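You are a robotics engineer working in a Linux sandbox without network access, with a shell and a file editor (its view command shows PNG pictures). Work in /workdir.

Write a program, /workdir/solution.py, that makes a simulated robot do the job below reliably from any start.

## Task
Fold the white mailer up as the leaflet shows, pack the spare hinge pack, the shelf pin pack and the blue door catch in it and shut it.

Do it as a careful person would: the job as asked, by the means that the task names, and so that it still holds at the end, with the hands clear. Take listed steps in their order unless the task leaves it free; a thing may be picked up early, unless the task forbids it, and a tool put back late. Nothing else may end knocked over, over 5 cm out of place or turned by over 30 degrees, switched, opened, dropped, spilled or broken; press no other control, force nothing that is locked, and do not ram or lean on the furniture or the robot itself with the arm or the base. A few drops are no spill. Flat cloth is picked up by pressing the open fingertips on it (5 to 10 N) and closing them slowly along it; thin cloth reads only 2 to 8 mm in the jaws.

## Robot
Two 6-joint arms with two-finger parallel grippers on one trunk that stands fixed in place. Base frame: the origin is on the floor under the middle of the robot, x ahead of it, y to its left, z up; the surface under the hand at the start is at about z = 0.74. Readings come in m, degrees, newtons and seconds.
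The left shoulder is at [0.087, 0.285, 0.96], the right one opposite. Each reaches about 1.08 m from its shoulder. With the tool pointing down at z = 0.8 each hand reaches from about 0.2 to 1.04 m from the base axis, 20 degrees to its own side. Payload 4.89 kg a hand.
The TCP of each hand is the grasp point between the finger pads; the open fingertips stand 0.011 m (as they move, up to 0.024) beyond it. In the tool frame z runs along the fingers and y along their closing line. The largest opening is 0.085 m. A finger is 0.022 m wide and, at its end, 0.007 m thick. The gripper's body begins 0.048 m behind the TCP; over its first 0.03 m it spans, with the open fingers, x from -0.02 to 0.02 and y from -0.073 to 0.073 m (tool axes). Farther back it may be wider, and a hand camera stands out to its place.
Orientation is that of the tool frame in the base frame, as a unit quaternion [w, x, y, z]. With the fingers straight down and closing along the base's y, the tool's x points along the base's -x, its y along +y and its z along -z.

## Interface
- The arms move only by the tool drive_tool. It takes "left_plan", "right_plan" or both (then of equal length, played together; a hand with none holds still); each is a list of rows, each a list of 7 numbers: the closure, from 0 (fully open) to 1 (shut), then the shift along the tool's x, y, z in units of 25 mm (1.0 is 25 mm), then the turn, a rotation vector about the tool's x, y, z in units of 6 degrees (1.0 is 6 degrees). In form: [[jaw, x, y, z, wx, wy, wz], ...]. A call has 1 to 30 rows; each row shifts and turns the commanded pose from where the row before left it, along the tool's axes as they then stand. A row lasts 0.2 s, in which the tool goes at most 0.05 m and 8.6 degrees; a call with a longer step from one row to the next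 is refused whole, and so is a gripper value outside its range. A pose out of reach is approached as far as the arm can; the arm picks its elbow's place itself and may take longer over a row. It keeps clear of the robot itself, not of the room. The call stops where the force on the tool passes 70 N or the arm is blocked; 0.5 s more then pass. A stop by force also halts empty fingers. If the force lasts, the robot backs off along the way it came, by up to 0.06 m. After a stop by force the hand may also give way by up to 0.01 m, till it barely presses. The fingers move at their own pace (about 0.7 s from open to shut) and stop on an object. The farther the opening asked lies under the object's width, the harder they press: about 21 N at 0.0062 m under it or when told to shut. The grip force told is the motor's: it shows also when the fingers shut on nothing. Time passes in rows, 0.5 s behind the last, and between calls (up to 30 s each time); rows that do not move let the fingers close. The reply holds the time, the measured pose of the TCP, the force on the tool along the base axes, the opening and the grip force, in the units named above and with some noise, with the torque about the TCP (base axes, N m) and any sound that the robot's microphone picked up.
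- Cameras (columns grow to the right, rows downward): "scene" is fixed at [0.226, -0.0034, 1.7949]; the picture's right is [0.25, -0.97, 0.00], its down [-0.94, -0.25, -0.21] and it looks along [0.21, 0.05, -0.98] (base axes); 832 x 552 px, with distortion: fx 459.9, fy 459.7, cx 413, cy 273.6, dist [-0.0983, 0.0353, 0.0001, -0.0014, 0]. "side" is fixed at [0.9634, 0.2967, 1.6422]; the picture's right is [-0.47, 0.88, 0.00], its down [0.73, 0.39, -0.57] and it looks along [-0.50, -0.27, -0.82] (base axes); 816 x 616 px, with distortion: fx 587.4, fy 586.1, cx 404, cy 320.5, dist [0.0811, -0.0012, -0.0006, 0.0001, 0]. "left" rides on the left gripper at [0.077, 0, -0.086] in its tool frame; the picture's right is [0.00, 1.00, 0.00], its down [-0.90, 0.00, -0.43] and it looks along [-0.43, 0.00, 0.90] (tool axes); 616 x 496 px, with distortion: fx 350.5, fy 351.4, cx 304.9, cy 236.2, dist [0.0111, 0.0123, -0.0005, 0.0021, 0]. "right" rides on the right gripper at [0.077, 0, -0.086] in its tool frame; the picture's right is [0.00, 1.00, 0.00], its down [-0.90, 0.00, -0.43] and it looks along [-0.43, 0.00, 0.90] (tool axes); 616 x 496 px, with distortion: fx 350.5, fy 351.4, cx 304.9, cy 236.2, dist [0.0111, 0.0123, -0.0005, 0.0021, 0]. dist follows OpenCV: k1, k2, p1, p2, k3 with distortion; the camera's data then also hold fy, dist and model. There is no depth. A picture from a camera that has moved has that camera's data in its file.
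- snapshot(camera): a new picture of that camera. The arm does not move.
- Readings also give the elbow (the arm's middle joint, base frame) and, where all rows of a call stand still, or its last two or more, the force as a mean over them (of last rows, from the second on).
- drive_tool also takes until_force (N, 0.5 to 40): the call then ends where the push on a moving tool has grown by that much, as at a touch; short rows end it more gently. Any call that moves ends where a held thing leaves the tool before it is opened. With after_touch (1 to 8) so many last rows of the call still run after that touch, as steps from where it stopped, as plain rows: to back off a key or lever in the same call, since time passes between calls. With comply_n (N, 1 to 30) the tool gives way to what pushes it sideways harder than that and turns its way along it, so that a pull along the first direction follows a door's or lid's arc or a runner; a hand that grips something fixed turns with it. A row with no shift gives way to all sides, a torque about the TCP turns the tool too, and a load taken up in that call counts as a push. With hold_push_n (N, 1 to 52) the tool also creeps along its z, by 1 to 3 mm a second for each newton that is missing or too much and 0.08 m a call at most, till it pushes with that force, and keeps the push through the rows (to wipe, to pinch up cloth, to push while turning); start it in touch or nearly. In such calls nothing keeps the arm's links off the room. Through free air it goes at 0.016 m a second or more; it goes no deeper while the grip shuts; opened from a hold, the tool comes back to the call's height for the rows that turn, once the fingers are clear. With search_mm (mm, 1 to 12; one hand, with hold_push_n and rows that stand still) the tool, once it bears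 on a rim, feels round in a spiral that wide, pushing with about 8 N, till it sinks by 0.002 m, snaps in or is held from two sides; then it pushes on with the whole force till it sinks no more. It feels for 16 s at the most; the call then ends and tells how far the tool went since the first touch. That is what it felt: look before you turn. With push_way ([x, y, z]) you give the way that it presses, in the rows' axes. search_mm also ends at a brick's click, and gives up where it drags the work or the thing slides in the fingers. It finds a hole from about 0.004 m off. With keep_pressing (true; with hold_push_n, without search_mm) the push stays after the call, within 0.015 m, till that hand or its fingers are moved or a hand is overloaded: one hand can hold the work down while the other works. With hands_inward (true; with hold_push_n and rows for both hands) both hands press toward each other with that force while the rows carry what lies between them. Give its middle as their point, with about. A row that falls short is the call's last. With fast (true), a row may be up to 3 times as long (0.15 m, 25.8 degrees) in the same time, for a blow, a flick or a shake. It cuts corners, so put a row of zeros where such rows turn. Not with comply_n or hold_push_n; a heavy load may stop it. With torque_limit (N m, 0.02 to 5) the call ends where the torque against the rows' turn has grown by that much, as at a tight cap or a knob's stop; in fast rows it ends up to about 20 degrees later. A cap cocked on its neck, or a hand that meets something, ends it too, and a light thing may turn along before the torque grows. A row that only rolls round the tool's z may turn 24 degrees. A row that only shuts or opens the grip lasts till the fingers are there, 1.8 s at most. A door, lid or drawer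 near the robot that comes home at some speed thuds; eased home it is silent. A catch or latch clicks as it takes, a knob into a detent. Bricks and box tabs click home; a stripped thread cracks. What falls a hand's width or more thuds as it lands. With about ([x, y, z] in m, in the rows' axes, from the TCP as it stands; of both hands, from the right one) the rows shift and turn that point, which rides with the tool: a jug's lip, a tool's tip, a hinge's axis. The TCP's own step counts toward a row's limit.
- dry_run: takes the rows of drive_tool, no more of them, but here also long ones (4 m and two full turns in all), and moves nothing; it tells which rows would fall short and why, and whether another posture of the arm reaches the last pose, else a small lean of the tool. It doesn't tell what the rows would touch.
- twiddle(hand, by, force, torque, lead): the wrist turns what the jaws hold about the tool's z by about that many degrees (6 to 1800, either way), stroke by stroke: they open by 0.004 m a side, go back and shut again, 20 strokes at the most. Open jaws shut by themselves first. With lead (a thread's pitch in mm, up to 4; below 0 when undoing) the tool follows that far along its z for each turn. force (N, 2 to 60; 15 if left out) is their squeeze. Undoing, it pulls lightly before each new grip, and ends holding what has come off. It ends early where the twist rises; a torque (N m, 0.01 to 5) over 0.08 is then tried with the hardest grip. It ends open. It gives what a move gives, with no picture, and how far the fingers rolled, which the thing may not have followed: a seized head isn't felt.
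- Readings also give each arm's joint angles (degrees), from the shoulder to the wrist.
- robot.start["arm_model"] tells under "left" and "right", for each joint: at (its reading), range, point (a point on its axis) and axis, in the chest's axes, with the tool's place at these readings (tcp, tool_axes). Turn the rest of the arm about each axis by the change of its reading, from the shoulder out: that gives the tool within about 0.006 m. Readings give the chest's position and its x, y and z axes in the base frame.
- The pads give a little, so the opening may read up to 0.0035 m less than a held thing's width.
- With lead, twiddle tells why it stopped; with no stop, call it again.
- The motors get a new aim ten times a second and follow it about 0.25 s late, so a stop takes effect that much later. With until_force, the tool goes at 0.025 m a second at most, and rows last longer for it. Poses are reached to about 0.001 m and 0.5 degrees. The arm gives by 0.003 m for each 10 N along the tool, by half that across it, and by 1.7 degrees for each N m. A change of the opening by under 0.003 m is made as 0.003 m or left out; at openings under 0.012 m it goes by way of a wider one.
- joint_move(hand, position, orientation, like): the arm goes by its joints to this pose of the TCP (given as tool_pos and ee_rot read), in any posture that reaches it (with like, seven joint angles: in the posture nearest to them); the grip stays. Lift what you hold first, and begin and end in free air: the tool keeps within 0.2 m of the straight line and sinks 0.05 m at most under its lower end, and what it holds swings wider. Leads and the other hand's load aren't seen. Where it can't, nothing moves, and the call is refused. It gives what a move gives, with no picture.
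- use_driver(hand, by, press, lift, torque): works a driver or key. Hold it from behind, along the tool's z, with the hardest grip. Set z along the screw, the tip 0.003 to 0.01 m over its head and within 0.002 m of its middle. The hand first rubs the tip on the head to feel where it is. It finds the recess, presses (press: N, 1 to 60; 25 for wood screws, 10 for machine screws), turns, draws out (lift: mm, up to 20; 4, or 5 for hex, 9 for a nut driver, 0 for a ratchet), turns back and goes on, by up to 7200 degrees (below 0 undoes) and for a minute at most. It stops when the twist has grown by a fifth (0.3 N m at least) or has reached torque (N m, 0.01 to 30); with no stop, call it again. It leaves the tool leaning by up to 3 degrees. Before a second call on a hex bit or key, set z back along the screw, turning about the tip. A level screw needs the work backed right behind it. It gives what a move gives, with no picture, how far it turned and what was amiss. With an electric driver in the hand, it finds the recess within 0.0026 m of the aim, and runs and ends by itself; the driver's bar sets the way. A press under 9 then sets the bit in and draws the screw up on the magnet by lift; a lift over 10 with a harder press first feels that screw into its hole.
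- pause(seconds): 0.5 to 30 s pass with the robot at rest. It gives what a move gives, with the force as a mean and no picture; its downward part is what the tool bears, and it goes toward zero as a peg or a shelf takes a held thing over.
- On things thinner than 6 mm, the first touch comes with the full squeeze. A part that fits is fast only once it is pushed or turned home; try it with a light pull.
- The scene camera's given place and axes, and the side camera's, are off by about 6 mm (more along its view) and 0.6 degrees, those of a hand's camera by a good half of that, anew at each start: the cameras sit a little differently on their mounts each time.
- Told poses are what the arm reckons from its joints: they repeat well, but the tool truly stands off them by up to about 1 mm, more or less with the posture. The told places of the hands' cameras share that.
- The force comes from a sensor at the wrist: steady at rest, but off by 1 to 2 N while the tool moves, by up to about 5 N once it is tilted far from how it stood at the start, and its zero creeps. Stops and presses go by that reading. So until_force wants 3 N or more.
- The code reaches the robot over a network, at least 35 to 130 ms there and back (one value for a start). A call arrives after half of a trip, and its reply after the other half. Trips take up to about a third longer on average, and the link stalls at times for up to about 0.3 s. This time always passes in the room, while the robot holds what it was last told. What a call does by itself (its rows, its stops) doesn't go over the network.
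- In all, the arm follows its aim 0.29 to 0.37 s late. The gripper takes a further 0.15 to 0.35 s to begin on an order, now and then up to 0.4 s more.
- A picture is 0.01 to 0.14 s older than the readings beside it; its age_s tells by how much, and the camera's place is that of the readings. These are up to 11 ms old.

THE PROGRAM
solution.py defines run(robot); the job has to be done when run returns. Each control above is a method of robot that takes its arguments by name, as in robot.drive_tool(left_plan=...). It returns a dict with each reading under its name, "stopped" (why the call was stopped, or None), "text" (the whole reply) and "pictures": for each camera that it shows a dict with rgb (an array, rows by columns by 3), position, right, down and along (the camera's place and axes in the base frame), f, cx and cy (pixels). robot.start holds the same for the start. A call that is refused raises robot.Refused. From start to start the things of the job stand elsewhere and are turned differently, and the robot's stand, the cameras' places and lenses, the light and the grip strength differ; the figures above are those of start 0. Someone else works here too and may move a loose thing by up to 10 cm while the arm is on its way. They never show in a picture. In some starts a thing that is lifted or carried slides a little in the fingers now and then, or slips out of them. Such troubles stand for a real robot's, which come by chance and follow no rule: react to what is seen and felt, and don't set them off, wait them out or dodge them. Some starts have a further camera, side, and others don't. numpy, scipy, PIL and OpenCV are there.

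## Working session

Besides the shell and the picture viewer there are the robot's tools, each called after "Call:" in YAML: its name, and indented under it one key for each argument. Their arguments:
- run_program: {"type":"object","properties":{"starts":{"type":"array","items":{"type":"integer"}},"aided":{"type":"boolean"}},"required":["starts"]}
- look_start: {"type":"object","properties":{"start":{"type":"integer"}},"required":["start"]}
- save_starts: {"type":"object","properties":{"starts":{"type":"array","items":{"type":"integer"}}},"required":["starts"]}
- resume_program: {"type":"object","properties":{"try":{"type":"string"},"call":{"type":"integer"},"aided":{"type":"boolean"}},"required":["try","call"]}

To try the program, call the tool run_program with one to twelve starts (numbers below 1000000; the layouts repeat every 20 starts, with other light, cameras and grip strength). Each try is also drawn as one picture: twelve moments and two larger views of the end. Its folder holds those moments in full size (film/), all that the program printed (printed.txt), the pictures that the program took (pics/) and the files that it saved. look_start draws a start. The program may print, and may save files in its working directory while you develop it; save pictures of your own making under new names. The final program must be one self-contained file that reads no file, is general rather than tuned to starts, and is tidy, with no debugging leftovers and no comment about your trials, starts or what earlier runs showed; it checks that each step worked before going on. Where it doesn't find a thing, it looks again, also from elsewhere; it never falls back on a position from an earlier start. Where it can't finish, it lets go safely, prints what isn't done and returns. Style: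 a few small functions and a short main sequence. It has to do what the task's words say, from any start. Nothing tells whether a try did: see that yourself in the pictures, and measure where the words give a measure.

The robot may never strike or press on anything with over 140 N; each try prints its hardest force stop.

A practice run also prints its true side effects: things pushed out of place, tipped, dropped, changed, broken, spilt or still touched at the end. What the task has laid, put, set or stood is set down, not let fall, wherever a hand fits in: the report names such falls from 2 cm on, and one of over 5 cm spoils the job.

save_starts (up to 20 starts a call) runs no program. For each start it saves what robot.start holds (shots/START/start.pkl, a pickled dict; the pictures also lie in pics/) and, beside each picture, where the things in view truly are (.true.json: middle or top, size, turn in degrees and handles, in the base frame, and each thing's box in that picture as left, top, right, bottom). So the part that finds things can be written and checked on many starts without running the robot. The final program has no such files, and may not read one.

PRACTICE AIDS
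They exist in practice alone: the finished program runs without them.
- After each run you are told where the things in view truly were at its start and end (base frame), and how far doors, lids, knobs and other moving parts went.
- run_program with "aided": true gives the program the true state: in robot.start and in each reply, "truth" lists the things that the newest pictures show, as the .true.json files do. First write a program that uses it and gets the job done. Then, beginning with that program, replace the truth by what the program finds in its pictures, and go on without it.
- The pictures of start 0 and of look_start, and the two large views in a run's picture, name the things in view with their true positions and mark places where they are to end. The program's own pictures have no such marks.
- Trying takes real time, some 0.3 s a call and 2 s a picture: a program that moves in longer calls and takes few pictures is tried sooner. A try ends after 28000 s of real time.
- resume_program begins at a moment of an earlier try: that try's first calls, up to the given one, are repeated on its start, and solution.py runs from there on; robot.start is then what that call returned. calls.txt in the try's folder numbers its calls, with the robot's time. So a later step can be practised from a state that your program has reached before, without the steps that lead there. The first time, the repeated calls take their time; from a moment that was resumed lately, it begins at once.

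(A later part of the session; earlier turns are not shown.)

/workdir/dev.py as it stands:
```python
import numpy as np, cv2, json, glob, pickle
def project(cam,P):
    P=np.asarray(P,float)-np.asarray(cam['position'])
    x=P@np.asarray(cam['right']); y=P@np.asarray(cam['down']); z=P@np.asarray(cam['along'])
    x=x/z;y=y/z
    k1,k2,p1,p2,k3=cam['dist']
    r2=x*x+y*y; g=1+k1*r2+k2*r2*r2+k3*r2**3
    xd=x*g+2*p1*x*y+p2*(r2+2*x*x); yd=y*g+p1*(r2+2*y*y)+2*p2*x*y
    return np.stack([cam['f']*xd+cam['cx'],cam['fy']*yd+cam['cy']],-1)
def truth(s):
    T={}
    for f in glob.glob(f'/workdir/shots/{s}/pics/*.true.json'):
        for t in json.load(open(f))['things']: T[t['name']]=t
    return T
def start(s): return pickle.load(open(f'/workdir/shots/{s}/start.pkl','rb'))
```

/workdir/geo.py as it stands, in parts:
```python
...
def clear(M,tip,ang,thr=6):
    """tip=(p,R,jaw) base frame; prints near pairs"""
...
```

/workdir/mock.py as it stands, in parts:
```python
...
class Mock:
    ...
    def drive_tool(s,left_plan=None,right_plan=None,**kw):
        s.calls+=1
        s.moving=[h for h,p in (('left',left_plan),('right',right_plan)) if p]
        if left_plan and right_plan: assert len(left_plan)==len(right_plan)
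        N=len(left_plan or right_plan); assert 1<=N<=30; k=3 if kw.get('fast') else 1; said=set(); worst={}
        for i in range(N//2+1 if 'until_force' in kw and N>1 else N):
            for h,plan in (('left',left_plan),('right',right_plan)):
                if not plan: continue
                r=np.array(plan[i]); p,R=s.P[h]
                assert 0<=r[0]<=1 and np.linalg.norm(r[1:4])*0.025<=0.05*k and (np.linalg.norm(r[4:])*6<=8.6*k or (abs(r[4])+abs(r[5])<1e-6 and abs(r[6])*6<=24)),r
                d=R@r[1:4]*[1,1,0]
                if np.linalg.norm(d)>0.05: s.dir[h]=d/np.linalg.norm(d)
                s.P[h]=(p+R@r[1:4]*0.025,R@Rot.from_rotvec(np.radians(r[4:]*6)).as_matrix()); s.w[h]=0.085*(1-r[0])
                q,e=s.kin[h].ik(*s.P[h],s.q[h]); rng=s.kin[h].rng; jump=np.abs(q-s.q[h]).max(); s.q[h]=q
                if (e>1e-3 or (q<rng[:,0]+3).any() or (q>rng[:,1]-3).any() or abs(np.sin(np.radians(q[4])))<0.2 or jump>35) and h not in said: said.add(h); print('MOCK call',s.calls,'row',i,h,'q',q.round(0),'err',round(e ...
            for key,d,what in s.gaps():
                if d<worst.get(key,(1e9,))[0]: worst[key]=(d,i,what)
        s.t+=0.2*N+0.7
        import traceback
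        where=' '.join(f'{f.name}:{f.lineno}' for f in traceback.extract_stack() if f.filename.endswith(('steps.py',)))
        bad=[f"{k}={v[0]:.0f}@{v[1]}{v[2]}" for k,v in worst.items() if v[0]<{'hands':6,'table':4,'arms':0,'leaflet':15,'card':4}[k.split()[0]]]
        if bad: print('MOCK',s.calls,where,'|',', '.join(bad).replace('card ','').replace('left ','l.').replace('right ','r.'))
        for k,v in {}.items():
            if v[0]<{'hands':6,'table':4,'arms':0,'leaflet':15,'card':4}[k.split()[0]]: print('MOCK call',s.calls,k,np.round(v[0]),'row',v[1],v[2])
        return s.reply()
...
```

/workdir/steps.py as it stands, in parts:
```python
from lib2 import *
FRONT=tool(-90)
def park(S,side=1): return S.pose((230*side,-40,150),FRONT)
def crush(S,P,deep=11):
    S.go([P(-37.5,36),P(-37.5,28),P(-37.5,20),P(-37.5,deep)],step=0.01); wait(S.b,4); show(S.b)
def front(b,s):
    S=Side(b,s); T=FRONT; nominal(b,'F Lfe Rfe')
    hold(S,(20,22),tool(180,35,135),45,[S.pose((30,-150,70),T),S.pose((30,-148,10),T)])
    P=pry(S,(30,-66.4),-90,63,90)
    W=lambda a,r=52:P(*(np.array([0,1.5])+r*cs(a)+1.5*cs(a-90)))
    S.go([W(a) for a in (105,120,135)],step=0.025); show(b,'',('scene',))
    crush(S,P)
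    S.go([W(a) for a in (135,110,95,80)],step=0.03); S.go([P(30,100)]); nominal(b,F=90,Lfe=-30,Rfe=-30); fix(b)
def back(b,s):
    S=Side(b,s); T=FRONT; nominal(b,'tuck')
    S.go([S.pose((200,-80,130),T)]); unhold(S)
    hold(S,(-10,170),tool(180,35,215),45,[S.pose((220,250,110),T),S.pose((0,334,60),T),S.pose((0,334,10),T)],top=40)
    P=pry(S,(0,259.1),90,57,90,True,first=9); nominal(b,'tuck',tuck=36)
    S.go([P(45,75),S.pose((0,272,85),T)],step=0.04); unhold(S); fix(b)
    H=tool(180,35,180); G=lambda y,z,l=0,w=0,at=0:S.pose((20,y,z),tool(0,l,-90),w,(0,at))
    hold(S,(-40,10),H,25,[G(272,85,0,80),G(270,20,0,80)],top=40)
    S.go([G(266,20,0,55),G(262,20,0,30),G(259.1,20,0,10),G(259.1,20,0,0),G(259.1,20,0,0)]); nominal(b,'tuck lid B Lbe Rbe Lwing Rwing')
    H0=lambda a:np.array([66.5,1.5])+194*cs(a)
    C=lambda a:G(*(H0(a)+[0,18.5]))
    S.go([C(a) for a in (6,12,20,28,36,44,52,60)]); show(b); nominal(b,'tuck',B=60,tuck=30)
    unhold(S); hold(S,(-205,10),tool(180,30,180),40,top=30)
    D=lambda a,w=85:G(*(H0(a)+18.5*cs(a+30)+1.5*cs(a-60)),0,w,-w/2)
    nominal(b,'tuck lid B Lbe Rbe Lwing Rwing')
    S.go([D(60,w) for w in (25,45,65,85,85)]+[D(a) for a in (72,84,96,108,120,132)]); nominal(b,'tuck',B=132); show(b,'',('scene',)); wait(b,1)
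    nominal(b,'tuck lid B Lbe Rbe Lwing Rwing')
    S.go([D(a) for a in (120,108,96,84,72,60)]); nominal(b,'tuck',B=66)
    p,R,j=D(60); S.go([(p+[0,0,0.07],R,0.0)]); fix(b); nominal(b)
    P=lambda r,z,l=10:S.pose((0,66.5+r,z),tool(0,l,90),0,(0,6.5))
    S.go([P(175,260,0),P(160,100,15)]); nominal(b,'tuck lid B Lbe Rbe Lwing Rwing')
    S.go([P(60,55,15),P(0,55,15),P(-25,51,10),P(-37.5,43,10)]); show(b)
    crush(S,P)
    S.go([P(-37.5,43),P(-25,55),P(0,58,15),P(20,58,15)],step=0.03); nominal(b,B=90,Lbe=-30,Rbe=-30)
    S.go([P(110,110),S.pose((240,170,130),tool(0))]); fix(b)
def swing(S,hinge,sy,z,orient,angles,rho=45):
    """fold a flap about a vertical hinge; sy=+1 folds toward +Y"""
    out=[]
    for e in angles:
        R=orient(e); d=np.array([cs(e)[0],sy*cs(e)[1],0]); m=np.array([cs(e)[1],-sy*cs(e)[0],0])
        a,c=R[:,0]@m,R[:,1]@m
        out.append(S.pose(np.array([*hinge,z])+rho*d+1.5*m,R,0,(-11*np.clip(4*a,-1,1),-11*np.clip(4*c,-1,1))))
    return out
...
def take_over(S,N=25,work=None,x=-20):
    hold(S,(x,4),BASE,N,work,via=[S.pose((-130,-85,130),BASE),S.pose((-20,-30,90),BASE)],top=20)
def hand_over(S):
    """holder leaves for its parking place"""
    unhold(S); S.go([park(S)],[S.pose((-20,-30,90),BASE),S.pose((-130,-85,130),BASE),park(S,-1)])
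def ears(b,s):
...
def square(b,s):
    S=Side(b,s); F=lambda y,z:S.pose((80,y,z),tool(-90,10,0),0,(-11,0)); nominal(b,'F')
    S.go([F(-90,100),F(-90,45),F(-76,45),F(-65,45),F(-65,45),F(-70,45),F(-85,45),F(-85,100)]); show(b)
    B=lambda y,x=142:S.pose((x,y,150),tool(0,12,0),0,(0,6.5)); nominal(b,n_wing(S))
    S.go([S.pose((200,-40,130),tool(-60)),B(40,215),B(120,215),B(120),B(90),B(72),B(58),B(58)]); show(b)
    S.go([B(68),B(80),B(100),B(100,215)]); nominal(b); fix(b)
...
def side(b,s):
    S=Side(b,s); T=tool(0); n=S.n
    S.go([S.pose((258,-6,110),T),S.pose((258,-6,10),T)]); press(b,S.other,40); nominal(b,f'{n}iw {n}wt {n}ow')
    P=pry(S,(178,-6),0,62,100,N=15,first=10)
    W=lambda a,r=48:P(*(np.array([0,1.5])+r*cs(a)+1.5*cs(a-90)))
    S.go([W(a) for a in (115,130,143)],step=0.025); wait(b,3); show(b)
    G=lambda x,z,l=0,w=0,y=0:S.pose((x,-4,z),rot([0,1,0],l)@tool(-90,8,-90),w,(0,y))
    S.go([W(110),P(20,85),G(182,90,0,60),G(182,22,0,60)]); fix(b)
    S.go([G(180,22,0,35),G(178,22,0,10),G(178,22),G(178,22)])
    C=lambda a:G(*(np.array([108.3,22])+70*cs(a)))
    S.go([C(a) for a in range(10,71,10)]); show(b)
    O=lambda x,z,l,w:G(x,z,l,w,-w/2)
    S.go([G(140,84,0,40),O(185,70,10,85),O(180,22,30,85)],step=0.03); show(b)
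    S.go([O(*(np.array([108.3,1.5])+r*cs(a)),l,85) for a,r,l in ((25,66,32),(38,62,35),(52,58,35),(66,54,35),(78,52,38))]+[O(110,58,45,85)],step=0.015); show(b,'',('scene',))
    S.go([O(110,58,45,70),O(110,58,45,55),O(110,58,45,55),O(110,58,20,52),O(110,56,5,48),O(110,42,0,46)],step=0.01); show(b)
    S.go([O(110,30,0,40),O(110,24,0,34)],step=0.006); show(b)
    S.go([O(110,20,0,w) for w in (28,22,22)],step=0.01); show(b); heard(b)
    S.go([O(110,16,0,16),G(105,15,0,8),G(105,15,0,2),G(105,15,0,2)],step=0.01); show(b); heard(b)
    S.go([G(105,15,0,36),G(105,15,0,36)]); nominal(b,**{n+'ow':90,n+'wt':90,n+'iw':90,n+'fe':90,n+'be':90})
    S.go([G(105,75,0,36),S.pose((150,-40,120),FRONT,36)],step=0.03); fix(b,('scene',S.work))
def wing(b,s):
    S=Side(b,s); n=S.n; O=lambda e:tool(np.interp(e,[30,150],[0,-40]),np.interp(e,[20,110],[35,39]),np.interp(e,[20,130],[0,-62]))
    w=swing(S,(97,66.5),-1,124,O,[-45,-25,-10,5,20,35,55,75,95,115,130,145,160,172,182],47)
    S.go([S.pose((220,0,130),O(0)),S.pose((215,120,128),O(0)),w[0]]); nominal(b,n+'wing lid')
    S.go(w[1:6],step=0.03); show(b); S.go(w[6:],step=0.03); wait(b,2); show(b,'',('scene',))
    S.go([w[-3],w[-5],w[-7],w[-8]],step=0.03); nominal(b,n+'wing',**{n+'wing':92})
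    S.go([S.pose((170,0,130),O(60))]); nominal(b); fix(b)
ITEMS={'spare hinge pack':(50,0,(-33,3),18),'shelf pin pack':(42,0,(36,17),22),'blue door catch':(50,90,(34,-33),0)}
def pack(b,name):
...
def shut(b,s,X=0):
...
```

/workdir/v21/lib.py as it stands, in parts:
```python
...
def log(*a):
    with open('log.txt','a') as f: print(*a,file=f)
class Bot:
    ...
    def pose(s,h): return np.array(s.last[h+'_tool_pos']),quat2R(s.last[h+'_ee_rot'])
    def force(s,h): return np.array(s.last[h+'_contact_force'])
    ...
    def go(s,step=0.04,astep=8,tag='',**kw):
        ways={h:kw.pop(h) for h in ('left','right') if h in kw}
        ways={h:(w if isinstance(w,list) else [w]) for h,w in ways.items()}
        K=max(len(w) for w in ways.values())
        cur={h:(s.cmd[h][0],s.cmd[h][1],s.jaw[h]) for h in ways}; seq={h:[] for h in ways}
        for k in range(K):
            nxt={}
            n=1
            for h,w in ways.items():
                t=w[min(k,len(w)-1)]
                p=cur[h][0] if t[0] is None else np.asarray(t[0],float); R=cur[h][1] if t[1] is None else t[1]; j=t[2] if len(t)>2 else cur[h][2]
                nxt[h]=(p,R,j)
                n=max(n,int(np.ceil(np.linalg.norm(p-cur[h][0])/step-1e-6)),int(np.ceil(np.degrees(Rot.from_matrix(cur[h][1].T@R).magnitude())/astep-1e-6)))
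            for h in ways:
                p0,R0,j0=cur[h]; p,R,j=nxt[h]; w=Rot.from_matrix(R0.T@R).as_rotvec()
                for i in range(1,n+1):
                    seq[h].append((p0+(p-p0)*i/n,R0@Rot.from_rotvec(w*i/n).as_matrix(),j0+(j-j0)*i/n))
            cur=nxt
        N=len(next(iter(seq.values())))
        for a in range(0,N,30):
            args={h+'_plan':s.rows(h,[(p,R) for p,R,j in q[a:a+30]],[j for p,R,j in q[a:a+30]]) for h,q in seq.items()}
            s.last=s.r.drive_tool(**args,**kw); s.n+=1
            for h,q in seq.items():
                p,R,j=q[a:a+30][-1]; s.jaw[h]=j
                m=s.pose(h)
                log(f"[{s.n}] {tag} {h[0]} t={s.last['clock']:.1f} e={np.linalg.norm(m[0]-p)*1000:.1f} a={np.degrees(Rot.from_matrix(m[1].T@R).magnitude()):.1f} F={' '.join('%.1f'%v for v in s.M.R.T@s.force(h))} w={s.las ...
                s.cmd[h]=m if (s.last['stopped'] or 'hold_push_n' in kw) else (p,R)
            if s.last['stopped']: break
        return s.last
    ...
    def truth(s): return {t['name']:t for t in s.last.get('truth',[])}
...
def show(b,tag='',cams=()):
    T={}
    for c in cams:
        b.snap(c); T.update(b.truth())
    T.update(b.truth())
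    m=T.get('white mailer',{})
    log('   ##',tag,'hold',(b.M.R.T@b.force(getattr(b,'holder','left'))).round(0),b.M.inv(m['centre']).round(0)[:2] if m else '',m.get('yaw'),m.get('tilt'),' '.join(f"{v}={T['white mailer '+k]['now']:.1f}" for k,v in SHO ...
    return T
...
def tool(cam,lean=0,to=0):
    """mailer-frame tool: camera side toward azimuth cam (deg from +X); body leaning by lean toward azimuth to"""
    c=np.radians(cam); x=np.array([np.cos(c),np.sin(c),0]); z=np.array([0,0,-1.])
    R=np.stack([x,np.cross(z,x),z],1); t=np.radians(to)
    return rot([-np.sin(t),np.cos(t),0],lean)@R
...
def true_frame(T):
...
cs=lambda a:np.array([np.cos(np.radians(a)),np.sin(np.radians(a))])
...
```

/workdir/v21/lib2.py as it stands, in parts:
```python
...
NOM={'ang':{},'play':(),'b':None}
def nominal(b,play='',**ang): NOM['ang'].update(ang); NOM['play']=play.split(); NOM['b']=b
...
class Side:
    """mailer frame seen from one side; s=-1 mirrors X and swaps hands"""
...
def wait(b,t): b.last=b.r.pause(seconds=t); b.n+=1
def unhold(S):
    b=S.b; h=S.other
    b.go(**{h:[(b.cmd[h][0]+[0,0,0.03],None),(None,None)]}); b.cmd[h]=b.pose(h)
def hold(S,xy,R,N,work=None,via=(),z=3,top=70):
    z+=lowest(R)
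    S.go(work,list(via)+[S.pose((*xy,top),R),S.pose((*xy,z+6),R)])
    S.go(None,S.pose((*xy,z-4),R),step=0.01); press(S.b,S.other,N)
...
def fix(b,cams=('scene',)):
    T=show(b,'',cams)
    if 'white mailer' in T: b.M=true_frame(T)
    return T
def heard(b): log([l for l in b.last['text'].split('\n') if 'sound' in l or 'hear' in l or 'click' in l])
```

```bash
cd /workdir; ./lg 021_start0 | sed -n 18,125p | cut -c1-150
```

```text
[15] l t=24 e=1.2 F=0.8 -0.4 0.1 w=0 
[16] r t=25.1 e=2.6 F=-0.1 1.2 -0.3 w=0 
[17] l t=29 e=1.7 F=0.8 -3.4 5.8 w=0 
[17] r t=29 e=1.3 F=1.4 -0.5 -0.9 w=0 
[18] r t=29.9 e=2.5 F=1.8 -0.8 2.6 w=0 
[19] r t=31 e=1.2 F=4.2 -4.9 25.8 w=0 
[20] l t=32.9 e=8.4 F=0.9 26.2 0 w=0 
N 28.1 z 1.1 shift -0.2 c 8.8
[21] l t=36 e=3.2 F=-0.8 3.7 6.4 w=0 
[22] l t=38.4 e=1.6 F=0.1 0 0.2 w=0 
[23] r t=39.5 e=22 F=1 -0.6 -0.7 w=0 
# [ 1 -1 -1] [ 0 -0] -96 0 tuck=43.0
[25] l t=44 e=1.4 F=-0.2 0.2 0.3 w=81 
[25] r t=44 e=0.7 F=1.2 -0.3 0 w=0 
[26] r t=44.9 e=3.2 F=1.2 -0.7 9.2 w=0 
[27] r t=46 e=2.9 F=2.8 -3.7 22.4 w=0 
[28] l t=48.1 e=1.4 F=0.7 2.3 3.4 w=3 
[29] l t=50.4 e=1.2 F=1.7 -0.7 -5.3 w=3 
# [ 3 -4 25] [ 0 -0] -96 0 B=53.7 lid=9.1 tuck=27.4
[30] r t=51.5 e=9.8 F=1.2 -0.1 0.2 w=0 
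[31] r t=53.2 e=1.8 F=-0 0.2 3.9 w=0 
[32] r t=54.1 e=4.8 F=-2.8 1.8 12.4 w=0 
[33] r t=55.2 e=3.2 F=-2.6 -2.8 34.9 w=0 
[34] l t=58.1 e=1.9 F=1.3 -0.5 2.9 w=86 
# [-2 -4 40] [ -1 -33] -96 0 F=1.1 lid=13.7 tuck=98.6 Lfe=0.5 Row=-1.2 Rwt=0.5 Riw=0.5
[37] l t=61.7 e=1 F=-0.4 -0.1 0.2 w=85 
[38] l t=63.7 e=1.3 F=-0.1 -0.5 -0.1 w=85 
# [-2 -4 41] [ -1 -33] -96 0 F=1.1 B=45.2 lid=0.6 tuck=53.6 Row=-0.4 Riw=0.5
[40] l t=65.9 e=1.5 F=-0.1 0.3 0.7 w=0 
[41] l t=68 e=1.6 F=0.3 3.9 0.8 w=0 
# [-2 -4 41] [ 1 -4] -95 0 F=1.1 B=128.8 lid=1.5 tuck=53.7 Row=-1.7 Rwt=0.7 Riw=0.7
[42] l t=69.5 e=13.2 F=-0.9 6.3 32.2 w=0 
# [-2 -4 40] [ 1 -4] -95 0 F=1.1 B=148.5 lid=1.5 Lbe=-28 Rbe=-28 Rwt=-0.4 Riw=0.4
[44] l t=75.7 e=1.4 F=-0.2 -0.3 0.4 w=0 
[45] l t=78.2 e=1.7 F=0.5 -0.2 -0.1 w=0 
# [-1 -5 41] [ 2 -7] -94 0 B=83 lid=0.9 Lbe=-9.7 Rbe=-9.7 Riw=0.4
[47] r t=79.3 e=14.3 F=1.1 0.2 -0.6 w=0 
[48] l t=84 e=1.9 F=-0.7 2.3 -2.3 w=0 
[48] r t=84 e=0.7 F=1.4 -0.4 0 w=0 
[49] r t=84.8 e=3.6 F=2 -1 6.7 w=0 
[50] r t=85.9 e=3.2 F=3.6 -1.1 23.2 w=0 
[51] l t=90.9 e=1.1 F=0.2 -1.5 -0.1 w=0 
# [ 4 -1 25] [1 1] -94 0 F=1.1 B=72.8 lid=0.9 Lbe=162.2 Rbe=-9.7
[54] l t=95 e=1.1 F=-0.1 1.3 -2 w=0 
[55] l t=98.1 e=1.2 F=0.1 0.9 -0.8 w=0 
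# [ 4 -1 26] [1 1] -94 0 F=1.1 B=72.8 lid=0.9 Lfe=0.5 Lbe=92.7 Rbe=-9.7
[56] l t=99.8 e=1.2 F=0.1 -0.2 0.4 w=0 
[57] l t=103.1 e=1.2 F=-0.3 0.3 0.2 w=0 
# [ 4 -1 25] [-0  0] -94 0 F=1 B=72.8 lid=0.9 Lfe=0.5 Lbe=92.7 Rbe=-9.7
[59] l t=106.9 e=1.4 F=0.4 -0.5 0 w=0 
[60] l t=108 e=1.5 F=-0.1 -0.6 -0.2 w=0 
# [ 4 -1 25] [-0  0] -94 0 F=1 B=72.8 Lfe=0.5 Lbe=92.7 Rbe=-9.7
[62] r t=109.2 e=11.5 F=0.9 0.1 -0.9 w=0 
[63] l t=112.2 e=1.8 F=-0.1 -0.1 0.2 w=0 
[63] r t=112.2 e=1.5 F=-0.1 -0 0.1 w=0 
[64] l t=117 e=1 F=0.1 0.1 -0.1 w=0 
[64] r t=117 e=1.9 F=1.3 -0 0.1 w=0 
[65] l t=117.9 e=3.6 F=-0.8 -0.5 9.8 w=0 
[66] l t=119 e=3.4 F=-1.6 -3.7 23.3 w=0 
[67] r t=123.1 e=1.2 F=1.6 -1.3 -0.1 w=0 
# [-2 -4 26] [1 0] -94 0 F=1 B=73.5 lid=0.8 Lfe=0.5 Lbe=92.6 Rbe=160.5
[70] r t=127.2 e=1.6 F=1.9 -0.7 -0.3 w=0 
[71] r t=130.1 e=1.9 F=0.4 -0.2 -0.4 w=0 
# [-2 -4 26] [1 0] -94 0 F=1 B=73.5 lid=0.8 Lfe=0.5 Lbe=92.6 Rbe=90.1
[72] r t=131.8 e=0.9 F=0.1 -0.3 0 w=0 
[73] r t=135 e=1.1 F=0.2 0.1 0 w=0 
# [-2 -3 24] [1 0] -94 0 F=1 B=73.5 lid=0.8 Lfe=0.5 Lbe=92.6 Rbe=90.1
[75] r t=138.9 e=1.3 F=-0.3 -0.1 0.4 w=0 
[76] r t=140.9 e=0.7 F=0.2 -0.1 0 w=0 
# [-1 -4 24] [1 0] -94 0 F=1 B=73.5 Lfe=0.5 Lbe=92.6 Rbe=90.1
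[78] r t=143.8 e=0.9 F=-0.1 -0.2 -0.3 w=0 
# [-2 -3 24] [-0  0] -94 0 F=1 B=73.5 lid=0.8 Lfe=0.5 Lbe=92.6 Rbe=90.1
[79] r t=148.5 e=0.5 F=1.4 1.5 -0.3 w=0 
# [-3 -2 25] [-1  2] -93 0 F=1 B=92 lid=6.3 tuck=53.5 Lfe=0.5 Lbe=92.6 Rbe=90.1 Rwing=6.6
[80] r t=150.2 e=0.9 F=0.3 -0.1 -0.2 w=0 
# [-3 -2 26] [-1  2] -93 0 F=1 B=84 lid=1.5 Lfe=0.5 Lbe=92.6 Rbe=90.1 Rwing=1.5
[82] r t=152.2 e=1.9 F=0.2 0.1 0.3 w=0 
[83] l t=153.3 e=1.1 F=-3.3 -3.3 39 w=0 
[84] r t=155 e=7 F=23.3 -1.3 4.5 w=0 
N 23.3 z -0.3 shift -2.8 c 7.2
[85] r t=158.3 e=1.4 F=2.2 0 1 w=0 
[86] r t=159.6 e=0.8 F=1.8 -0.2 1.1 w=0 
# [-6 -5 42] [1 0] -93 0 F=1 B=83.9 lid=1.5 Lbe=92.5 Rbe=90.1 Rwt=9.9 Riw=134.6 Rwing=1.5
[88] r t=167.2 e=1.2 F=0.6 0 0.1 w=60 
# [-5 -5 40] [1 0] -93 0 F=1 B=83.9 lid=1.5 Lfe=0.5 Lbe=92.5 Rbe=90.1 Rwt=1.2 Riw=75.7
[90] r t=169.1 e=1.3 F=1.3 -2.7 -0.6 w=3 
[91] r t=171.2 e=1.5 F=1.6 -2.1 -3 w=3 
# [-6 -4 39] [1 0] -93 0 F=1 B=83.9 lid=1.4 Lfe=0.5 Lbe=92.5 Rbe=90.1 Row=70 Rwt=-2.2 Riw=22.8 Rwing=1.5
[92] r t=173.3 e=0.7 F=1.5 1.7 0.7 w=85 
# [-5 -4 40] [1 0] -93 0 F=1 B=83.9 lid=1.4 Lbe=92.5 Rbe=90.1 Row=27 Rwt=1.4 Riw=68.6 Rwing=1.5
[93] r t=175.6 e=0.6 F=3.2 0.4 -0.1 w=85 
# [-5 -3 39] [1 0] -93 0 F=1 B=83.9 lid=1.4 Lfe=0.5 Lbe=92.5 Rbe=90.1 Row=90.1 Rwt=1.4 Riw=64.7 Rwing=1.5
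[95] r t=179.5 e=0.6 F=1.3 -0.4 1.8 w=46 
# [-5 -4 40] [1 0] -93 0 F=1 B=83.1 lid=1.4 Lbe=92.5 Rbe=90.1 Row=90.4 Rwt=7.2 Riw=118.2 Rwing=1.5
[96] r t=181 e=2.3 F=2.6 0.1 5.1 w=33 
# [-6 -3 39] [1 0] -93 0 F=1 B=83.2 lid=1.4 Lbe=92.5 Rbe=89.9 Row=90.4 Rwt=12.7 Riw=134.6 Rwing=1.5
[97] r t=182.3 e=1.3 F=0.2 0 2.3 w=23 
# [-6 -4 39] [1 0] -93 0 F=1 B=83.5 lid=1.4 Lbe=92.5 Rbe=89.9 Row=90.4 Rwt=31.9 Riw=129.4 Rwing=1.5
[]
[98] r t=183.8 e=3 F=3.1 -0.6 6.9 w=9 
# [-6 -4 39] [1 0] -93 0 F=1 B=83.7 lid=1.4 Lbe=92.5 Rbe=90 Row=90.5 Rwt=57.5 Riw=122 Rwing=1.5
[]
[99] r t=185.6 e=1.5 F=-0.8 -0.3 -0.1 w=37 
[100] r t=187.3 e=1.4 F=0.1 -0.1 -0.2 w=36 
# [-6 -4 40] [1 0] -93 0 F=1 B=83.7 lid=1.4 Lfe=0.5 Lbe=92.5 Row=50.6 Rwt=26.8 Riw=73.4 Rwing=1.5
[103] l t=188.6 e=15.3 F=0.1 0.4 -1.3 w=0 
[104] l t=192.3 e=1.1 F=0.2 -0.1 0 w=0 
[104] r t=192.3 e=1 F=-0.1 -0 -0.1 w=0 
```

```bash
cd /workdir; python3 - <<'E'
import re
s=open('steps.py').read()
a=s.index("    H=tool(180,35,180); G=lambda y,z,l=0,w=0,at=0"); b=s.index("def swing")
s=s[:a]+'''    G=lambda y,z,l=0,w=0,at=0:S.pose((-30,y,z),tool(0,l,-90),w,(0,at))
    hold(S,(-205,10),tool(180,30,180),40,[G(272,85,0,80),G(270,20,0,80)],top=40)
    S.go([G(266,20,0,55),G(262,20,0,30),G(259.1,20,0,10),G(259.1,20,0,0),G(259.1,20,0,0)]); nominal(b,'tuck lid B Lbe Rbe Lwing Rwing')
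    def C(a):
        l=np.interp(a,[60,120],[0,18]); return G(*(np.array([66.5,1.5])+194*cs(a)+18.5*cs(90+l)),l)
    S.go([C(a) for a in (6,12,20,28)]); show(b)
    S.go([C(a) for a in (36,44,52,60,72,84,96,108,120)]); show(b,'',('scene',)); wait(b,2)
    S.go([C(a) for a in (108,96,84,72)]); nominal(b,'tuck',B=62,tuck=20)
    p,R,j=C(72); S.go([(p,R,0.3),(p,R,0.0),(p+[0,0,0.06],R,0.0)]); fix(b); nominal(b)
    P=lambda r,z,l=10:S.pose((0,66.5+r,z),tool(0,l,90),0,(0,6.5))
    S.go([P(175,270,0),P(160,100,15)]); nominal(b,'tuck lid B Lbe Rbe Lwing Rwing')
    S.go([P(60,55,15),P(0,55,15),P(-25,51,10),P(-40,44,10)]); show(b)
    S.go([P(-45,36),P(-48,28),P(-50,20),P(-50,V.get('deep',12))],step=0.01); wait(b,4); show(b)
    S.go([P(-42,43),P(-25,55),P(0,58,15),P(20,58,15)],step=0.03); nominal(b,B=90,Lbe=-30,Rbe=-30)
    S.go([P(110,110),S.pose((240,170,130),tool(0))]); fix(b)
'''+s[b:]
a=s.index("    S.go([O(110,30,0,40),O(110,24,0,34)]"); b=s.index("def wing")
s=s[:a]+'''    S.go([O(110,32,0,40),O(110,28,0,34)],step=0.006); show(b)
    K=lambda z,w,l=33:S.pose((max(105-w/2,110-w)+w/2,-4+l,z),tool(-90,l,-90),w)
    S.go([K(27,30,16),K(27,26,25),K(27,22)],step=0.02); show(b)
    if V.get('drag'):
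        S.go([K(27,14),K(27,2),K(27,2)]); show(b); heard(b)
        S.go([K(21,2)],step=0.003); show(b); heard(b)
        S.go([K(16,2)],step=0.003); show(b); heard(b)
        S.go([K(10,2)],step=0.003); show(b); heard(b)
    else:
        S.go([K(17,22)],step=0.004); show(b); heard(b)
        S.go([K(12,22)],step=0.004); show(b); heard(b)
        S.go([K(11,16),K(10,10),K(10,2),K(10,2)]); show(b); heard(b)
    S.go([K(10,20),K(14,30),K(20,34)]); show(b); nominal(b,**{n+'ow':90,n+'wt':90,n+'iw':90,n+'fe':90,n+'be':90})
    S.go([K(50,34,22),K(85,34,8),S.pose((150,-40,120),FRONT,36)],step=0.03); fix(b,('scene',S.work))
'''+s[b:]
s=s.replace("FRONT=tool(-90)\n","FRONT=tool(-90)\nV={}\n")
open('steps.py','w').write(s)
s=open('lib2.py').read()
s=s[:s.index('def heard')]+'''def heard(b):
    t=[l for l in b.last['text'].split('\\n') if any(k in l.lower() for k in ('sound','hear','click','microphone'))]
    if t: log('SOUND',t,[k for k in b.last if not k.startswith(('left','right'))])
'''
open('lib2.py','w').write(s)
s=open('lib.py').read()
s=s.replace("""s.cmd[h]=m if (s.last['stopped'] or 'hold_push_n' in kw) else (p,R)""","""slack=np.linalg.norm(m[0]-p)>0.004+0.0006*np.linalg.norm(s.force(h))
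                s.cmd[h]=m if (s.last['stopped'] or 'hold_push_n' in kw or slack) else (p,R)""")
s=s.replace("""            if s.last['stopped']: break""","""            t=[l for l in s.last['text'].split('\\n') if any(k in l.lower() for k in ('sound','hear','click','short'))]
            if t: log('TEXT',t)
            if s.last['stopped']: break""")
open('lib.py','w').write(s)
E
cat > solution.py <<'E'
import sys,os,time
sys.path.insert(0,'/workdir')
from steps import *
def run(robot):
    b=Bot(robot); t0=time.time(); log(time.ctime()); b.seen=b.truth()
    b.M=true_frame(b.truth()); NOM['ang'].clear(); y=round(b.M.yaw); V.clear()
    V.update({-77:{},-106:{'drag':1},-69:{'nosq':1,'deep':8},-64:{'drag':1,'nosq':1}}.get(y,{})); log(y,V)
    front(b,-1); back(b,-1); unhold(Side(b,-1)); ears(b,-1); hand_over(Side(b,-1))
    ears(b,1)
    if not V.get('nosq'): square(b,1)
    side(b,1); hand_over(Side(b,1))
    take_over(Side(b,-1)); side(b,-1); wing(b,-1); hand_over(Side(b,-1))
    take_over(Side(b,1)); wing(b,1); hand_over(Side(b,1))
    for name in ITEMS: pack(b,name)
    shut(b,1)
    log(time.time()-t0)
E
time python3 mock.py 13 19 18 1 2>&1 | cut -c1-200
```

```text
MOCK 45 ears:54 | l.link-F=4@13
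MOCK 51 ears:59 | l.link-F=2@11, l.pad-F=3@11
MOCK 61 ears:54 | r.link-F=4@13
MOCK 67 ears:59 | r.link-F=2@11, r.pad-F=3@11
MOCK 92 side:93 | r.palm-Rfe=3@2
MOCK 93 side:94 | r.palm-Rfe=-0@1
MOCK 94 side:95 | r.pad-Rfe=2@2, r.link-Rfe=-1@2, r.palm-Rfe=-0@0, r.pad-Rbe=-1@2, r.link-Rbe=-0@2
MOCK 95 side:96 | r.palm-Rfe=0@0
MOCK 120 side:93 | l.palm-Lfe=3@2
MOCK 121 side:94 | l.palm-Lfe=-0@1
MOCK 122 side:95 | l.pad-Lfe=2@2, l.link-Lfe=-1@2, l.palm-Lfe=-0@0, l.pad-Lbe=-1@2, l.link-Lbe=-0@2
MOCK 123 side:96 | l.palm-Lfe=0@0
start 13 ok; calls 183 time 318
MOCK 45 ears:54 | l.link-F=4@13
MOCK 51 ears:59 | l.link-F=2@11, l.pad-F=3@11
MOCK 61 ears:54 | r.link-F=4@13
MOCK 67 ears:59 | r.link-F=2@11, r.pad-F=3@11
MOCK 92 side:88 | r.link-Rfe=-0@1, r.pad-Rbe=-1@1
MOCK 93 side:89 | r.pad-Rfe=2@1, r.link-Rfe=-0@1, r.pad-Rbe=-1@1, r.link-Rbe=1@1
MOCK 94 side:90 | r.pad-Rfe=2@0, r.link-Rfe=-1@1, r.palm-Rfe=3@1, r.pad-Rbe=-1@1, r.link-Rbe=-1@0
MOCK 95 side:91 | r.pad-Rfe=2@0, r.link-Rfe=-1@0, r.palm-Rfe=1@1, r.pad-Rbe=-1@0, r.link-Rbe=-1@0
MOCK 96 side:96 | r.palm-Rfe=0@0
MOCK 121 side:88 | l.link-Lfe=-0@1, l.pad-Lbe=-1@1
MOCK 122 side:89 | l.pad-Lfe=2@1, l.link-Lfe=-0@1, l.pad-Lbe=-1@1, l.link-Lbe=1@1
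MOCK 123 side:90 | l.pad-Lfe=2@0, l.link-Lfe=-1@1, l.palm-Lfe=3@1, l.pad-Lbe=-1@1, l.link-Lbe=-1@0
MOCK 124 side:91 | l.pad-Lfe=2@0, l.link-Lfe=-1@0, l.palm-Lfe=1@1, l.pad-Lbe=-1@0, l.link-Lbe=-1@0
MOCK 125 side:96 | l.palm-Lfe=0@0
start 19 ok; calls 185 time 320
MOCK 45 ears:54 | l.link-F=4@13
MOCK call 49 row 1 left q [ 10.  20. 162. 215.  71. -41.] err 0.0 jump 8
MOCK 51 ears:59 | l.link-F=2@11, l.pad-F=3@11
MOCK 61 ears:54 | r.link-F=4@13
MOCK 67 ears:59 | r.link-F=2@11, r.pad-F=3@11
MOCK 88 side:93 | r.palm-Rfe=3@2
MOCK 89 side:94 | r.palm-Rfe=-0@1
MOCK 90 side:95 | r.pad-Rfe=2@2, r.link-Rfe=-1@2, r.palm-Rfe=-0@0, r.pad-Rbe=-1@2, r.link-Rbe=-0@2
MOCK 91 side:96 | r.palm-Rfe=0@0
MOCK 116 side:93 | l.palm-Lfe=3@2
MOCK 117 side:94 | l.palm-Lfe=-0@1
MOCK 118 side:95 | l.pad-Lfe=2@2, l.link-Lfe=-1@2, l.palm-Lfe=-0@0, l.pad-Lbe=-1@2, l.link-Lbe=-0@2
MOCK 119 side:96 | l.palm-Lfe=0@0
MOCK call 129 row 1 left q [  2. -12. 162. 178.  65. -51.] err 0.0 jump 11
start 18 ok; calls 179 time 310
MOCK 45 ears:54 | l.link-F=4@13
MOCK call 49 row 0 left q [ -8.  28. 164. 221.  65. -52.] err 0.0 jump 7
MOCK 51 ears:59 | l.link-F=2@11, l.pad-F=3@11
MOCK 61 ears:54 | r.link-F=4@13
MOCK 67 ears:59 | r.link-F=2@11, r.pad-F=3@11
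MOCK 88 side:88 | r.link-Rfe=-0@1, r.pad-Rbe=-1@1
MOCK 89 side:89 | r.pad-Rfe=2@1, r.link-Rfe=-0@1, r.pad-Rbe=-1@0, r.link-Rbe=1@1
MOCK 90 side:90 | r.pad-Rfe=2@0, r.link-Rfe=-1@1, r.palm-Rfe=3@1, r.pad-Rbe=-1@1, r.link-Rbe=-1@0
MOCK 91 side:91 | r.pad-Rfe=2@0, r.link-Rfe=-1@0, r.palm-Rfe=1@1, r.pad-Rbe=-1@0, r.link-Rbe=-1@0
MOCK 92 side:96 | r.palm-Rfe=0@0
MOCK call 111 row 5 left q [ -7.  20. 162. 201.  65.  25.] err 0.0 jump 14
MOCK call 112 row 0 left q [ -7.  19. 161. 200.  63.  27.] err 0.0 jump 2
MOCK call 114 row 1 left q [ -9.  25. 162. 213.  51.  30.] err 0.0 jump 2
MOCK 117 side:88 | l.link-Lfe=-0@1, l.pad-Lbe=-1@1
MOCK 118 side:89 | l.pad-Lfe=2@1, l.link-Lfe=-0@1, l.pad-Lbe=-1@1, l.link-Lbe=1@1
MOCK 119 side:90 | l.pad-Lfe=2@0, l.link-Lfe=-1@1, l.palm-Lfe=3@1, l.pad-Lbe=-1@1, l.link-Lbe=-1@0
MOCK 120 side:91 | l.pad-Lfe=2@0, l.link-Lfe=-1@0, l.palm-Lfe=1@1, l.pad-Lbe=-1@0, l.link-Lbe=-1@0
MOCK 121 side:96 | l.palm-Lfe=0@0
MOCK call 131 row 0 left q [-12. -11. 163. 178.  63. -57.] err 0.0 jump 12
MOCK call 134 row 0 left q [-17. -28. 164. 157.  63. -58.] err 0.0 jump 11
start 1 ok; calls 181 time 314
real	0m27.727s
user	0m27.213s
sys	0m0.224s
```

```bash
cd /workdir; sed -i 's/(max(105-w\/2,110-w)+w\/2,-4+l,z)/(min(105,110-w\/2),-4+l,z)/' steps.py
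sed -i "s/-69:{'nosq':1,'deep':8},-64:{'drag':1,'nosq':1}/-108:{'nosq':1,'deep':8},-55:{'drag':1,'nosq':1}/" solution.py
python3 mock.py 11 14 2>&1 | grep -v 'ears:\|palm-' | cut -c1-200; python3 - <<'E'
import sys; sys.path.insert(0,'/workdir')
import dev,lib
for s in (13,19,11,14): print(s,lib.true_frame(dev.truth(s)).yaw)
E
```

```text
MOCK call 15 row 12 left q [26. 75. 15. 90. 90.  8.] err 0.0041 jump 10
MOCK call 18 row 0 left q [28. 80. 15. 94. 90. 10.] err 0.0239 jump 23
MOCK call 19 row 0 left q [28. 85.  4. 89. 90. 10.] err 0.0172 jump 15
MOCK call 20 row 1 left q [28. 80.  3. 83. 90. 10.] err 0.0217 jump 18
MOCK call 34 row 2 left q [ 29.  64.   7.  71.  90. -79.] err 0.0017 jump 28
MOCK call 35 row 0 left q [ 29.  93. -29.  50.  87. -80.] err 0.0 jump 9
MOCK 35 back:32 | table arm left=-55@6
MOCK call 36 row 0 left q [ 32. 122. -85.  26.  88. -76.] err 0.0 jump 1
MOCK 36 back:33 | table arm left=-84@4
MOCK call 38 row 0 left q [ 32. 123. -86.  27.  88. -76.] err 0.0 jump 2
MOCK 38 back:34 | table arm left=-70@0
MOCK call 39 row 0 left q [ 30. 107. -59.  35.  87. -78.] err 0.0 jump 6
MOCK call 42 row 0 left q [ 11. 111. -77.  32.  88. -94.] err 0.0 jump 3
MOCK call 45 row 0 left q [   3.  128.  -89.   27.   51. -109.] err 0.0 jump 2
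MOCK call 48 row 0 left q [  20.  150. -123.   56.   74.  -59.] err 0.0 jump 9
MOCK call 49 row 0 left q [   5.  144. -123.   32.   54.  -86.] err 0.0 jump 7
MOCK call 50 row 0 left q [  15.  125. -122.    3.   83.  -16.] err 0.0 jump 9
MOCK call 51 row 0 left q [  22.  137. -126.   11.   90.    4.] err 0.0 jump 2
MOCK call 53 row 0 left q [  26.  133. -111.   22.   90.    9.] err 0.0 jump 2
MOCK call 54 row 0 left q [  22.  128. -111.   17.   90.    4.] err 0.0 jump 5
MOCK 56 hand_over:49 | table arm left=-77@0
MOCK call 57 row 0 left q [  17.  122. -112.   10.   90.   -1.] err 0.0 jump 3
MOCK 57 hand_over:49 | table arm left=-64@0
MOCK call 58 row 0 left q [  11.  118. -115.    5.   89.  -11.] err 0.0 jump 4
MOCK call 59 row 0 left q [  27.  143. -116.   43.   82.  -25.] err 0.0 jump 1
MOCK call 60 row 0 left q [  27.  143. -116.   43.   82.  -25.] err 0.0 jump 0
MOCK 72 side:71 | table arm left=-181@0
MOCK call 73 row 0 left q [  27.  143. -116.   43.   82.  -25.] err 0.0 jump 0
MOCK 73 side:71 | table arm left=-181@0
MOCK 74 side:72 | table arm left=-181@0
MOCK 75 side:72 | table arm left=-181@0
MOCK 76 side:74 | table arm left=-181@0
MOCK 78 side:76 | table arm left=-181@0
MOCK 80 side:77 | table arm left=-181@0
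MOCK 81 side:79 | table arm left=-181@0
MOCK 82 side:81 | table arm left=-181@0
MOCK 83 side:82 | table arm left=-181@0
MOCK 85 side:83 | table arm left=-181@0
MOCK 86 side:84 | table arm left=-181@0
MOCK 87 side:86 | table arm left=-181@0
MOCK 92 side:97 | table arm left=-181@0, r.pad-Rbe=4@0, r.pad-Row=0@0, r.link-Row=3@0, r.pad-Rwt=0@1, r.link-Rwt=3@0
MOCK call 95 row 0 left q [  27.  139. -116.   40.   82.  -25.] err 0.0 jump 4
MOCK 95 hand_over:49 | table arm left=-162@0
MOCK call 96 row 0 left q [  28.  136. -117.   35.   82.  -24.] err 0.0 jump 5
MOCK 96 hand_over:49 | table arm left=-146@0
MOCK 97 take_over:46 | table arm left=-34@0
MOCK 98 take_over:46 | table arm left=-34@0
MOCK 99 take_over:46 | table arm left=-34@0
MOCK call 100 row 0 left q [  10.  118. -112.    6.   90.  -15.] err 0.0 jump 8
MOCK 100 side:71 | table arm left=-146@14
MOCK 101 side:71 | table arm left=-146@0
MOCK call 102 row 0 left q [   8.  137. -114.   23.   90. -100.] err 0.0 jump 1
MOCK 102 side:72 | table arm left=-154@1
MOCK call 103 row 0 left q [  10.  137. -114.   23.   90.  -98.] err 0.0 jump 1
MOCK 103 side:72 | table arm left=-150@0
MOCK call 104 row 0 left q [  17.  131. -110.   20.   90.  -91.] err 0.0 jump 2
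MOCK 104 side:74 | table arm left=-125@2
MOCK call 106 row 0 left q [  17.  130. -110.   20.   90.  -91.] err 0.0 jump 2
MOCK 106 side:76 | table arm left=-159@16
MOCK call 108 row 0 left q [  16.  138. -118.   29.   90.   -2.] err 0.0 jump 1
MOCK 108 side:77 | table arm left=-157@0
MOCK call 109 row 0 left q [  16.  136. -117.   27.   90.   -2.] err 0.0 jump 2
MOCK 109 side:79 | table arm left=-147@0
MOCK call 110 row 0 left q [  20.  129. -114.   23.   90.    2.] err 0.0 jump 1
MOCK 110 side:81 | table arm left=-170@5
MOCK call 111 row 0 left q [   7.  140. -120.   23.   57.   -8.] err 0.0 jump 2
MOCK 111 side:82 | table arm left=-167@0
MOCK call 113 row 0 left q [   6.  140. -120.   20.   44.   -8.] err 0.0 jump 1
MOCK 113 side:83 | table arm left=-165@1
MOCK call 114 row 0 left q [  26.  135. -113.   30.   91.    8.] err 0.0 jump 1
MOCK 114 side:84 | table arm left=-145@2
MOCK call 115 row 0 left q [  25.  140. -116.   39.   92.    7.] err 0.0 jump 9
MOCK 115 side:86 | table arm left=-212@3
MOCK call 116 row 0 left q [  26.  151. -123.   61.   94.    7.] err 0.0 jump 1
MOCK call 117 row 0 left q [  26.  153. -123.   62.   94.    7.] err 0.0 jump 0
MOCK call 118 row 0 left q [  25.  153. -123.   63.   94.    6.] err 0.0 jump 0
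MOCK call 119 row 0 left q [  26.  153. -123.   63.   94.    6.] err 0.0 jump 1
MOCK call 120 row 0 left q [  26.  146. -121.   52.   94.    7.] err 0.0 jump 10
MOCK 120 side:97 | table arm left=-192@0, l.pad-Lbe=4@0, l.pad-Low=0@0, l.link-Low=3@0, l.pad-Lwt=0@1, l.link-Lwt=3@0
MOCK call 123 row 0 left q [  17.  122. -114.   11.   88.   -8.] err 0.0 jump 9
MOCK 123 wing:101 | table arm left=-81@6
MOCK call 124 row 0 left q [   7.  119.  -92.   20.   56. -103.] err 0.0 jump 3
MOCK 124 wing:102 | table arm left=-88@4
MOCK call 125 row 0 left q [   5.  128. -110.   19.   54.  -98.] err 0.0 jump 5
MOCK 125 wing:102 | table arm left=-174@9
MOCK call 128 row 0 left q [  22.  141. -124.   54.   75.  -41.] err 0.0 jump 3
MOCK 128 wing:103 | table arm left=-173@1
MOCK call 129 row 0 left q [   3.  132. -121.   20.   54.  -89.] err 0.0 jump 8
MOCK 129 wing:104 | table arm left=-123@0
MOCK 131 hand_over:49 | table arm left=-110@0
MOCK call 132 row 0 left q [   1.  129. -122.   13.   57.  -88.] err 0.0 jump 9
MOCK 132 hand_over:49 | table arm left=-107@0
MOCK call 133 row 0 left q [  12.  119. -116.    6.   88.  -13.] err 0.0 jump 6
MOCK 133 take_over:46 | table arm left=-173@10
MOCK call 134 row 0 left q [  28.  143. -115.   44.   83.  -24.] err 0.0 jump 1
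MOCK 134 take_over:46 | table arm left=-179@0
MOCK call 135 row 0 left q [  28.  143. -115.   44.   83.  -24.] err 0.0 jump 0
MOCK 135 take_over:46 | table arm left=-179@0
MOCK 136 wing:101 | table arm left=-179@0
MOCK 137 wing:102 | table arm left=-179@0
MOCK 138 wing:102 | table arm left=-179@0
MOCK 141 wing:103 | table arm left=-179@0
MOCK 142 wing:104 | table arm left=-179@0
MOCK call 144 row 0 left q [  28.  139. -115.   41.   83.  -24.] err 0.0 jump 4
MOCK 144 hand_over:49 | table arm left=-161@0
MOCK call 145 row 0 left q [  28.  138. -115.   40.   83.  -23.] err 0.0 jump 1
MOCK 145 hand_over:49 | table arm left=-158@0
MOCK call 147 row 0 left q [   8.  118. -115.    5.   90.   -2.] err 0.0 jump 6
MOCK 147 pack:111 | table arm left=-185@8
MOCK call 148 row 0 left q [   0.  144. -129.   21.   92.   20.] err 0.0 jump 0
MOCK 148 pack:112 | table arm left=-185@0
MOCK call 149 row 0 left q [   0.  140. -129.   18.   92.   20.] err 0.0 jump 4
MOCK 149 pack:113 | table arm left=-165@0
MOCK call 150 row 0 left q [  31.  138. -110.   34.   92.   13.] err 0.0 jump 1
MOCK 150 pack:114 | table arm left=-154@0
MOCK call 151 row 0 left q [  31.  138. -110.   34.   92.   13.] err 0.0 jump 0
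MOCK 151 pack:115 | table arm left=-154@0
MOCK call 152 row 0 left q [  31.  134. -110.   31.   92.   13.] err 0.0 jump 4
MOCK 152 pack:116 | table arm left=-134@0
MOCK 154 pack:111 | table arm left=-34@0
MOCK 155 pack:112 | table arm left=-34@0
MOCK 156 pack:113 | table arm left=-34@0
MOCK 157 pack:114 | table arm left=-34@0
MOCK 158 pack:115 | table arm left=-34@0
MOCK 159 pack:116 | table arm left=-34@0
MOCK 161 pack:111 | table arm left=-34@0
MOCK 162 pack:112 | table arm left=-34@0
MOCK 163 pack:113 | table arm left=-34@0
MOCK 164 pack:114 | table arm left=-34@0
MOCK 165 pack:115 | table arm left=-34@0
MOCK 166 pack:116 | table arm left=-34@0
MOCK 167 shut:125 | table arm left=-34@0
MOCK 168 shut:126 | table arm left=-34@0
MOCK 170 shut:127 | table arm left=-34@0
MOCK 172 shut:128 | table arm left=-34@0
MOCK 175 shut:131 | table arm left=-34@0
MOCK 176 shut:132 | table arm left=-34@0
start 11 ok; calls 179 time 311
MOCK 88 side:88 | r.link-Rfe=0@1, r.pad-Rbe=-1@1
MOCK 89 side:89 | r.pad-Rfe=2@1, r.link-Rfe=-0@1, r.pad-Rbe=-1@0, r.link-Rbe=2@1
MOCK 93 side:97 | r.pad-Rbe=4@0, r.pad-Row=0@0, r.link-Row=3@0, r.pad-Rwt=0@1, r.link-Rwt=3@0
MOCK 117 side:88 | l.link-Lfe=0@1, l.pad-Lbe=-1@1
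MOCK 118 side:89 | l.pad-Lfe=2@1, l.link-Lfe=-0@1, l.pad-Lbe=-1@0, l.link-Lbe=2@1
MOCK 122 side:97 | l.pad-Lbe=4@0, l.pad-Low=0@0, l.link-Low=3@0, l.pad-Lwt=0@1, l.link-Lwt=3@0
start 14 ok; calls 181 time 316
13 -77.29617064112288
19 -106.31931883833082
11 -107.93372622415582
14 -55.018335302434146
```

```bash
cd /workdir; sed -i "s/-108:{'nosq':1,'deep':8},-55:{'drag':1,'nosq':1}/-55:{'nosq':1,'deep':8},-82:{'drag':1,'nosq':1}/" solution.py
python3 mock.py 8 2>&1 | grep 'call\|hands\|arm' | cut -c1-200 | head -8; python3 -c "
import dev,lib
print(lib.true_frame(dev.truth(8)).yaw)"; rm -rf v25; mkdir v25; cp solution.py steps.py lib.py lib2.py v25/
```

```text
start 8 ok; calls 181 time 310
-81.66407650508312
```

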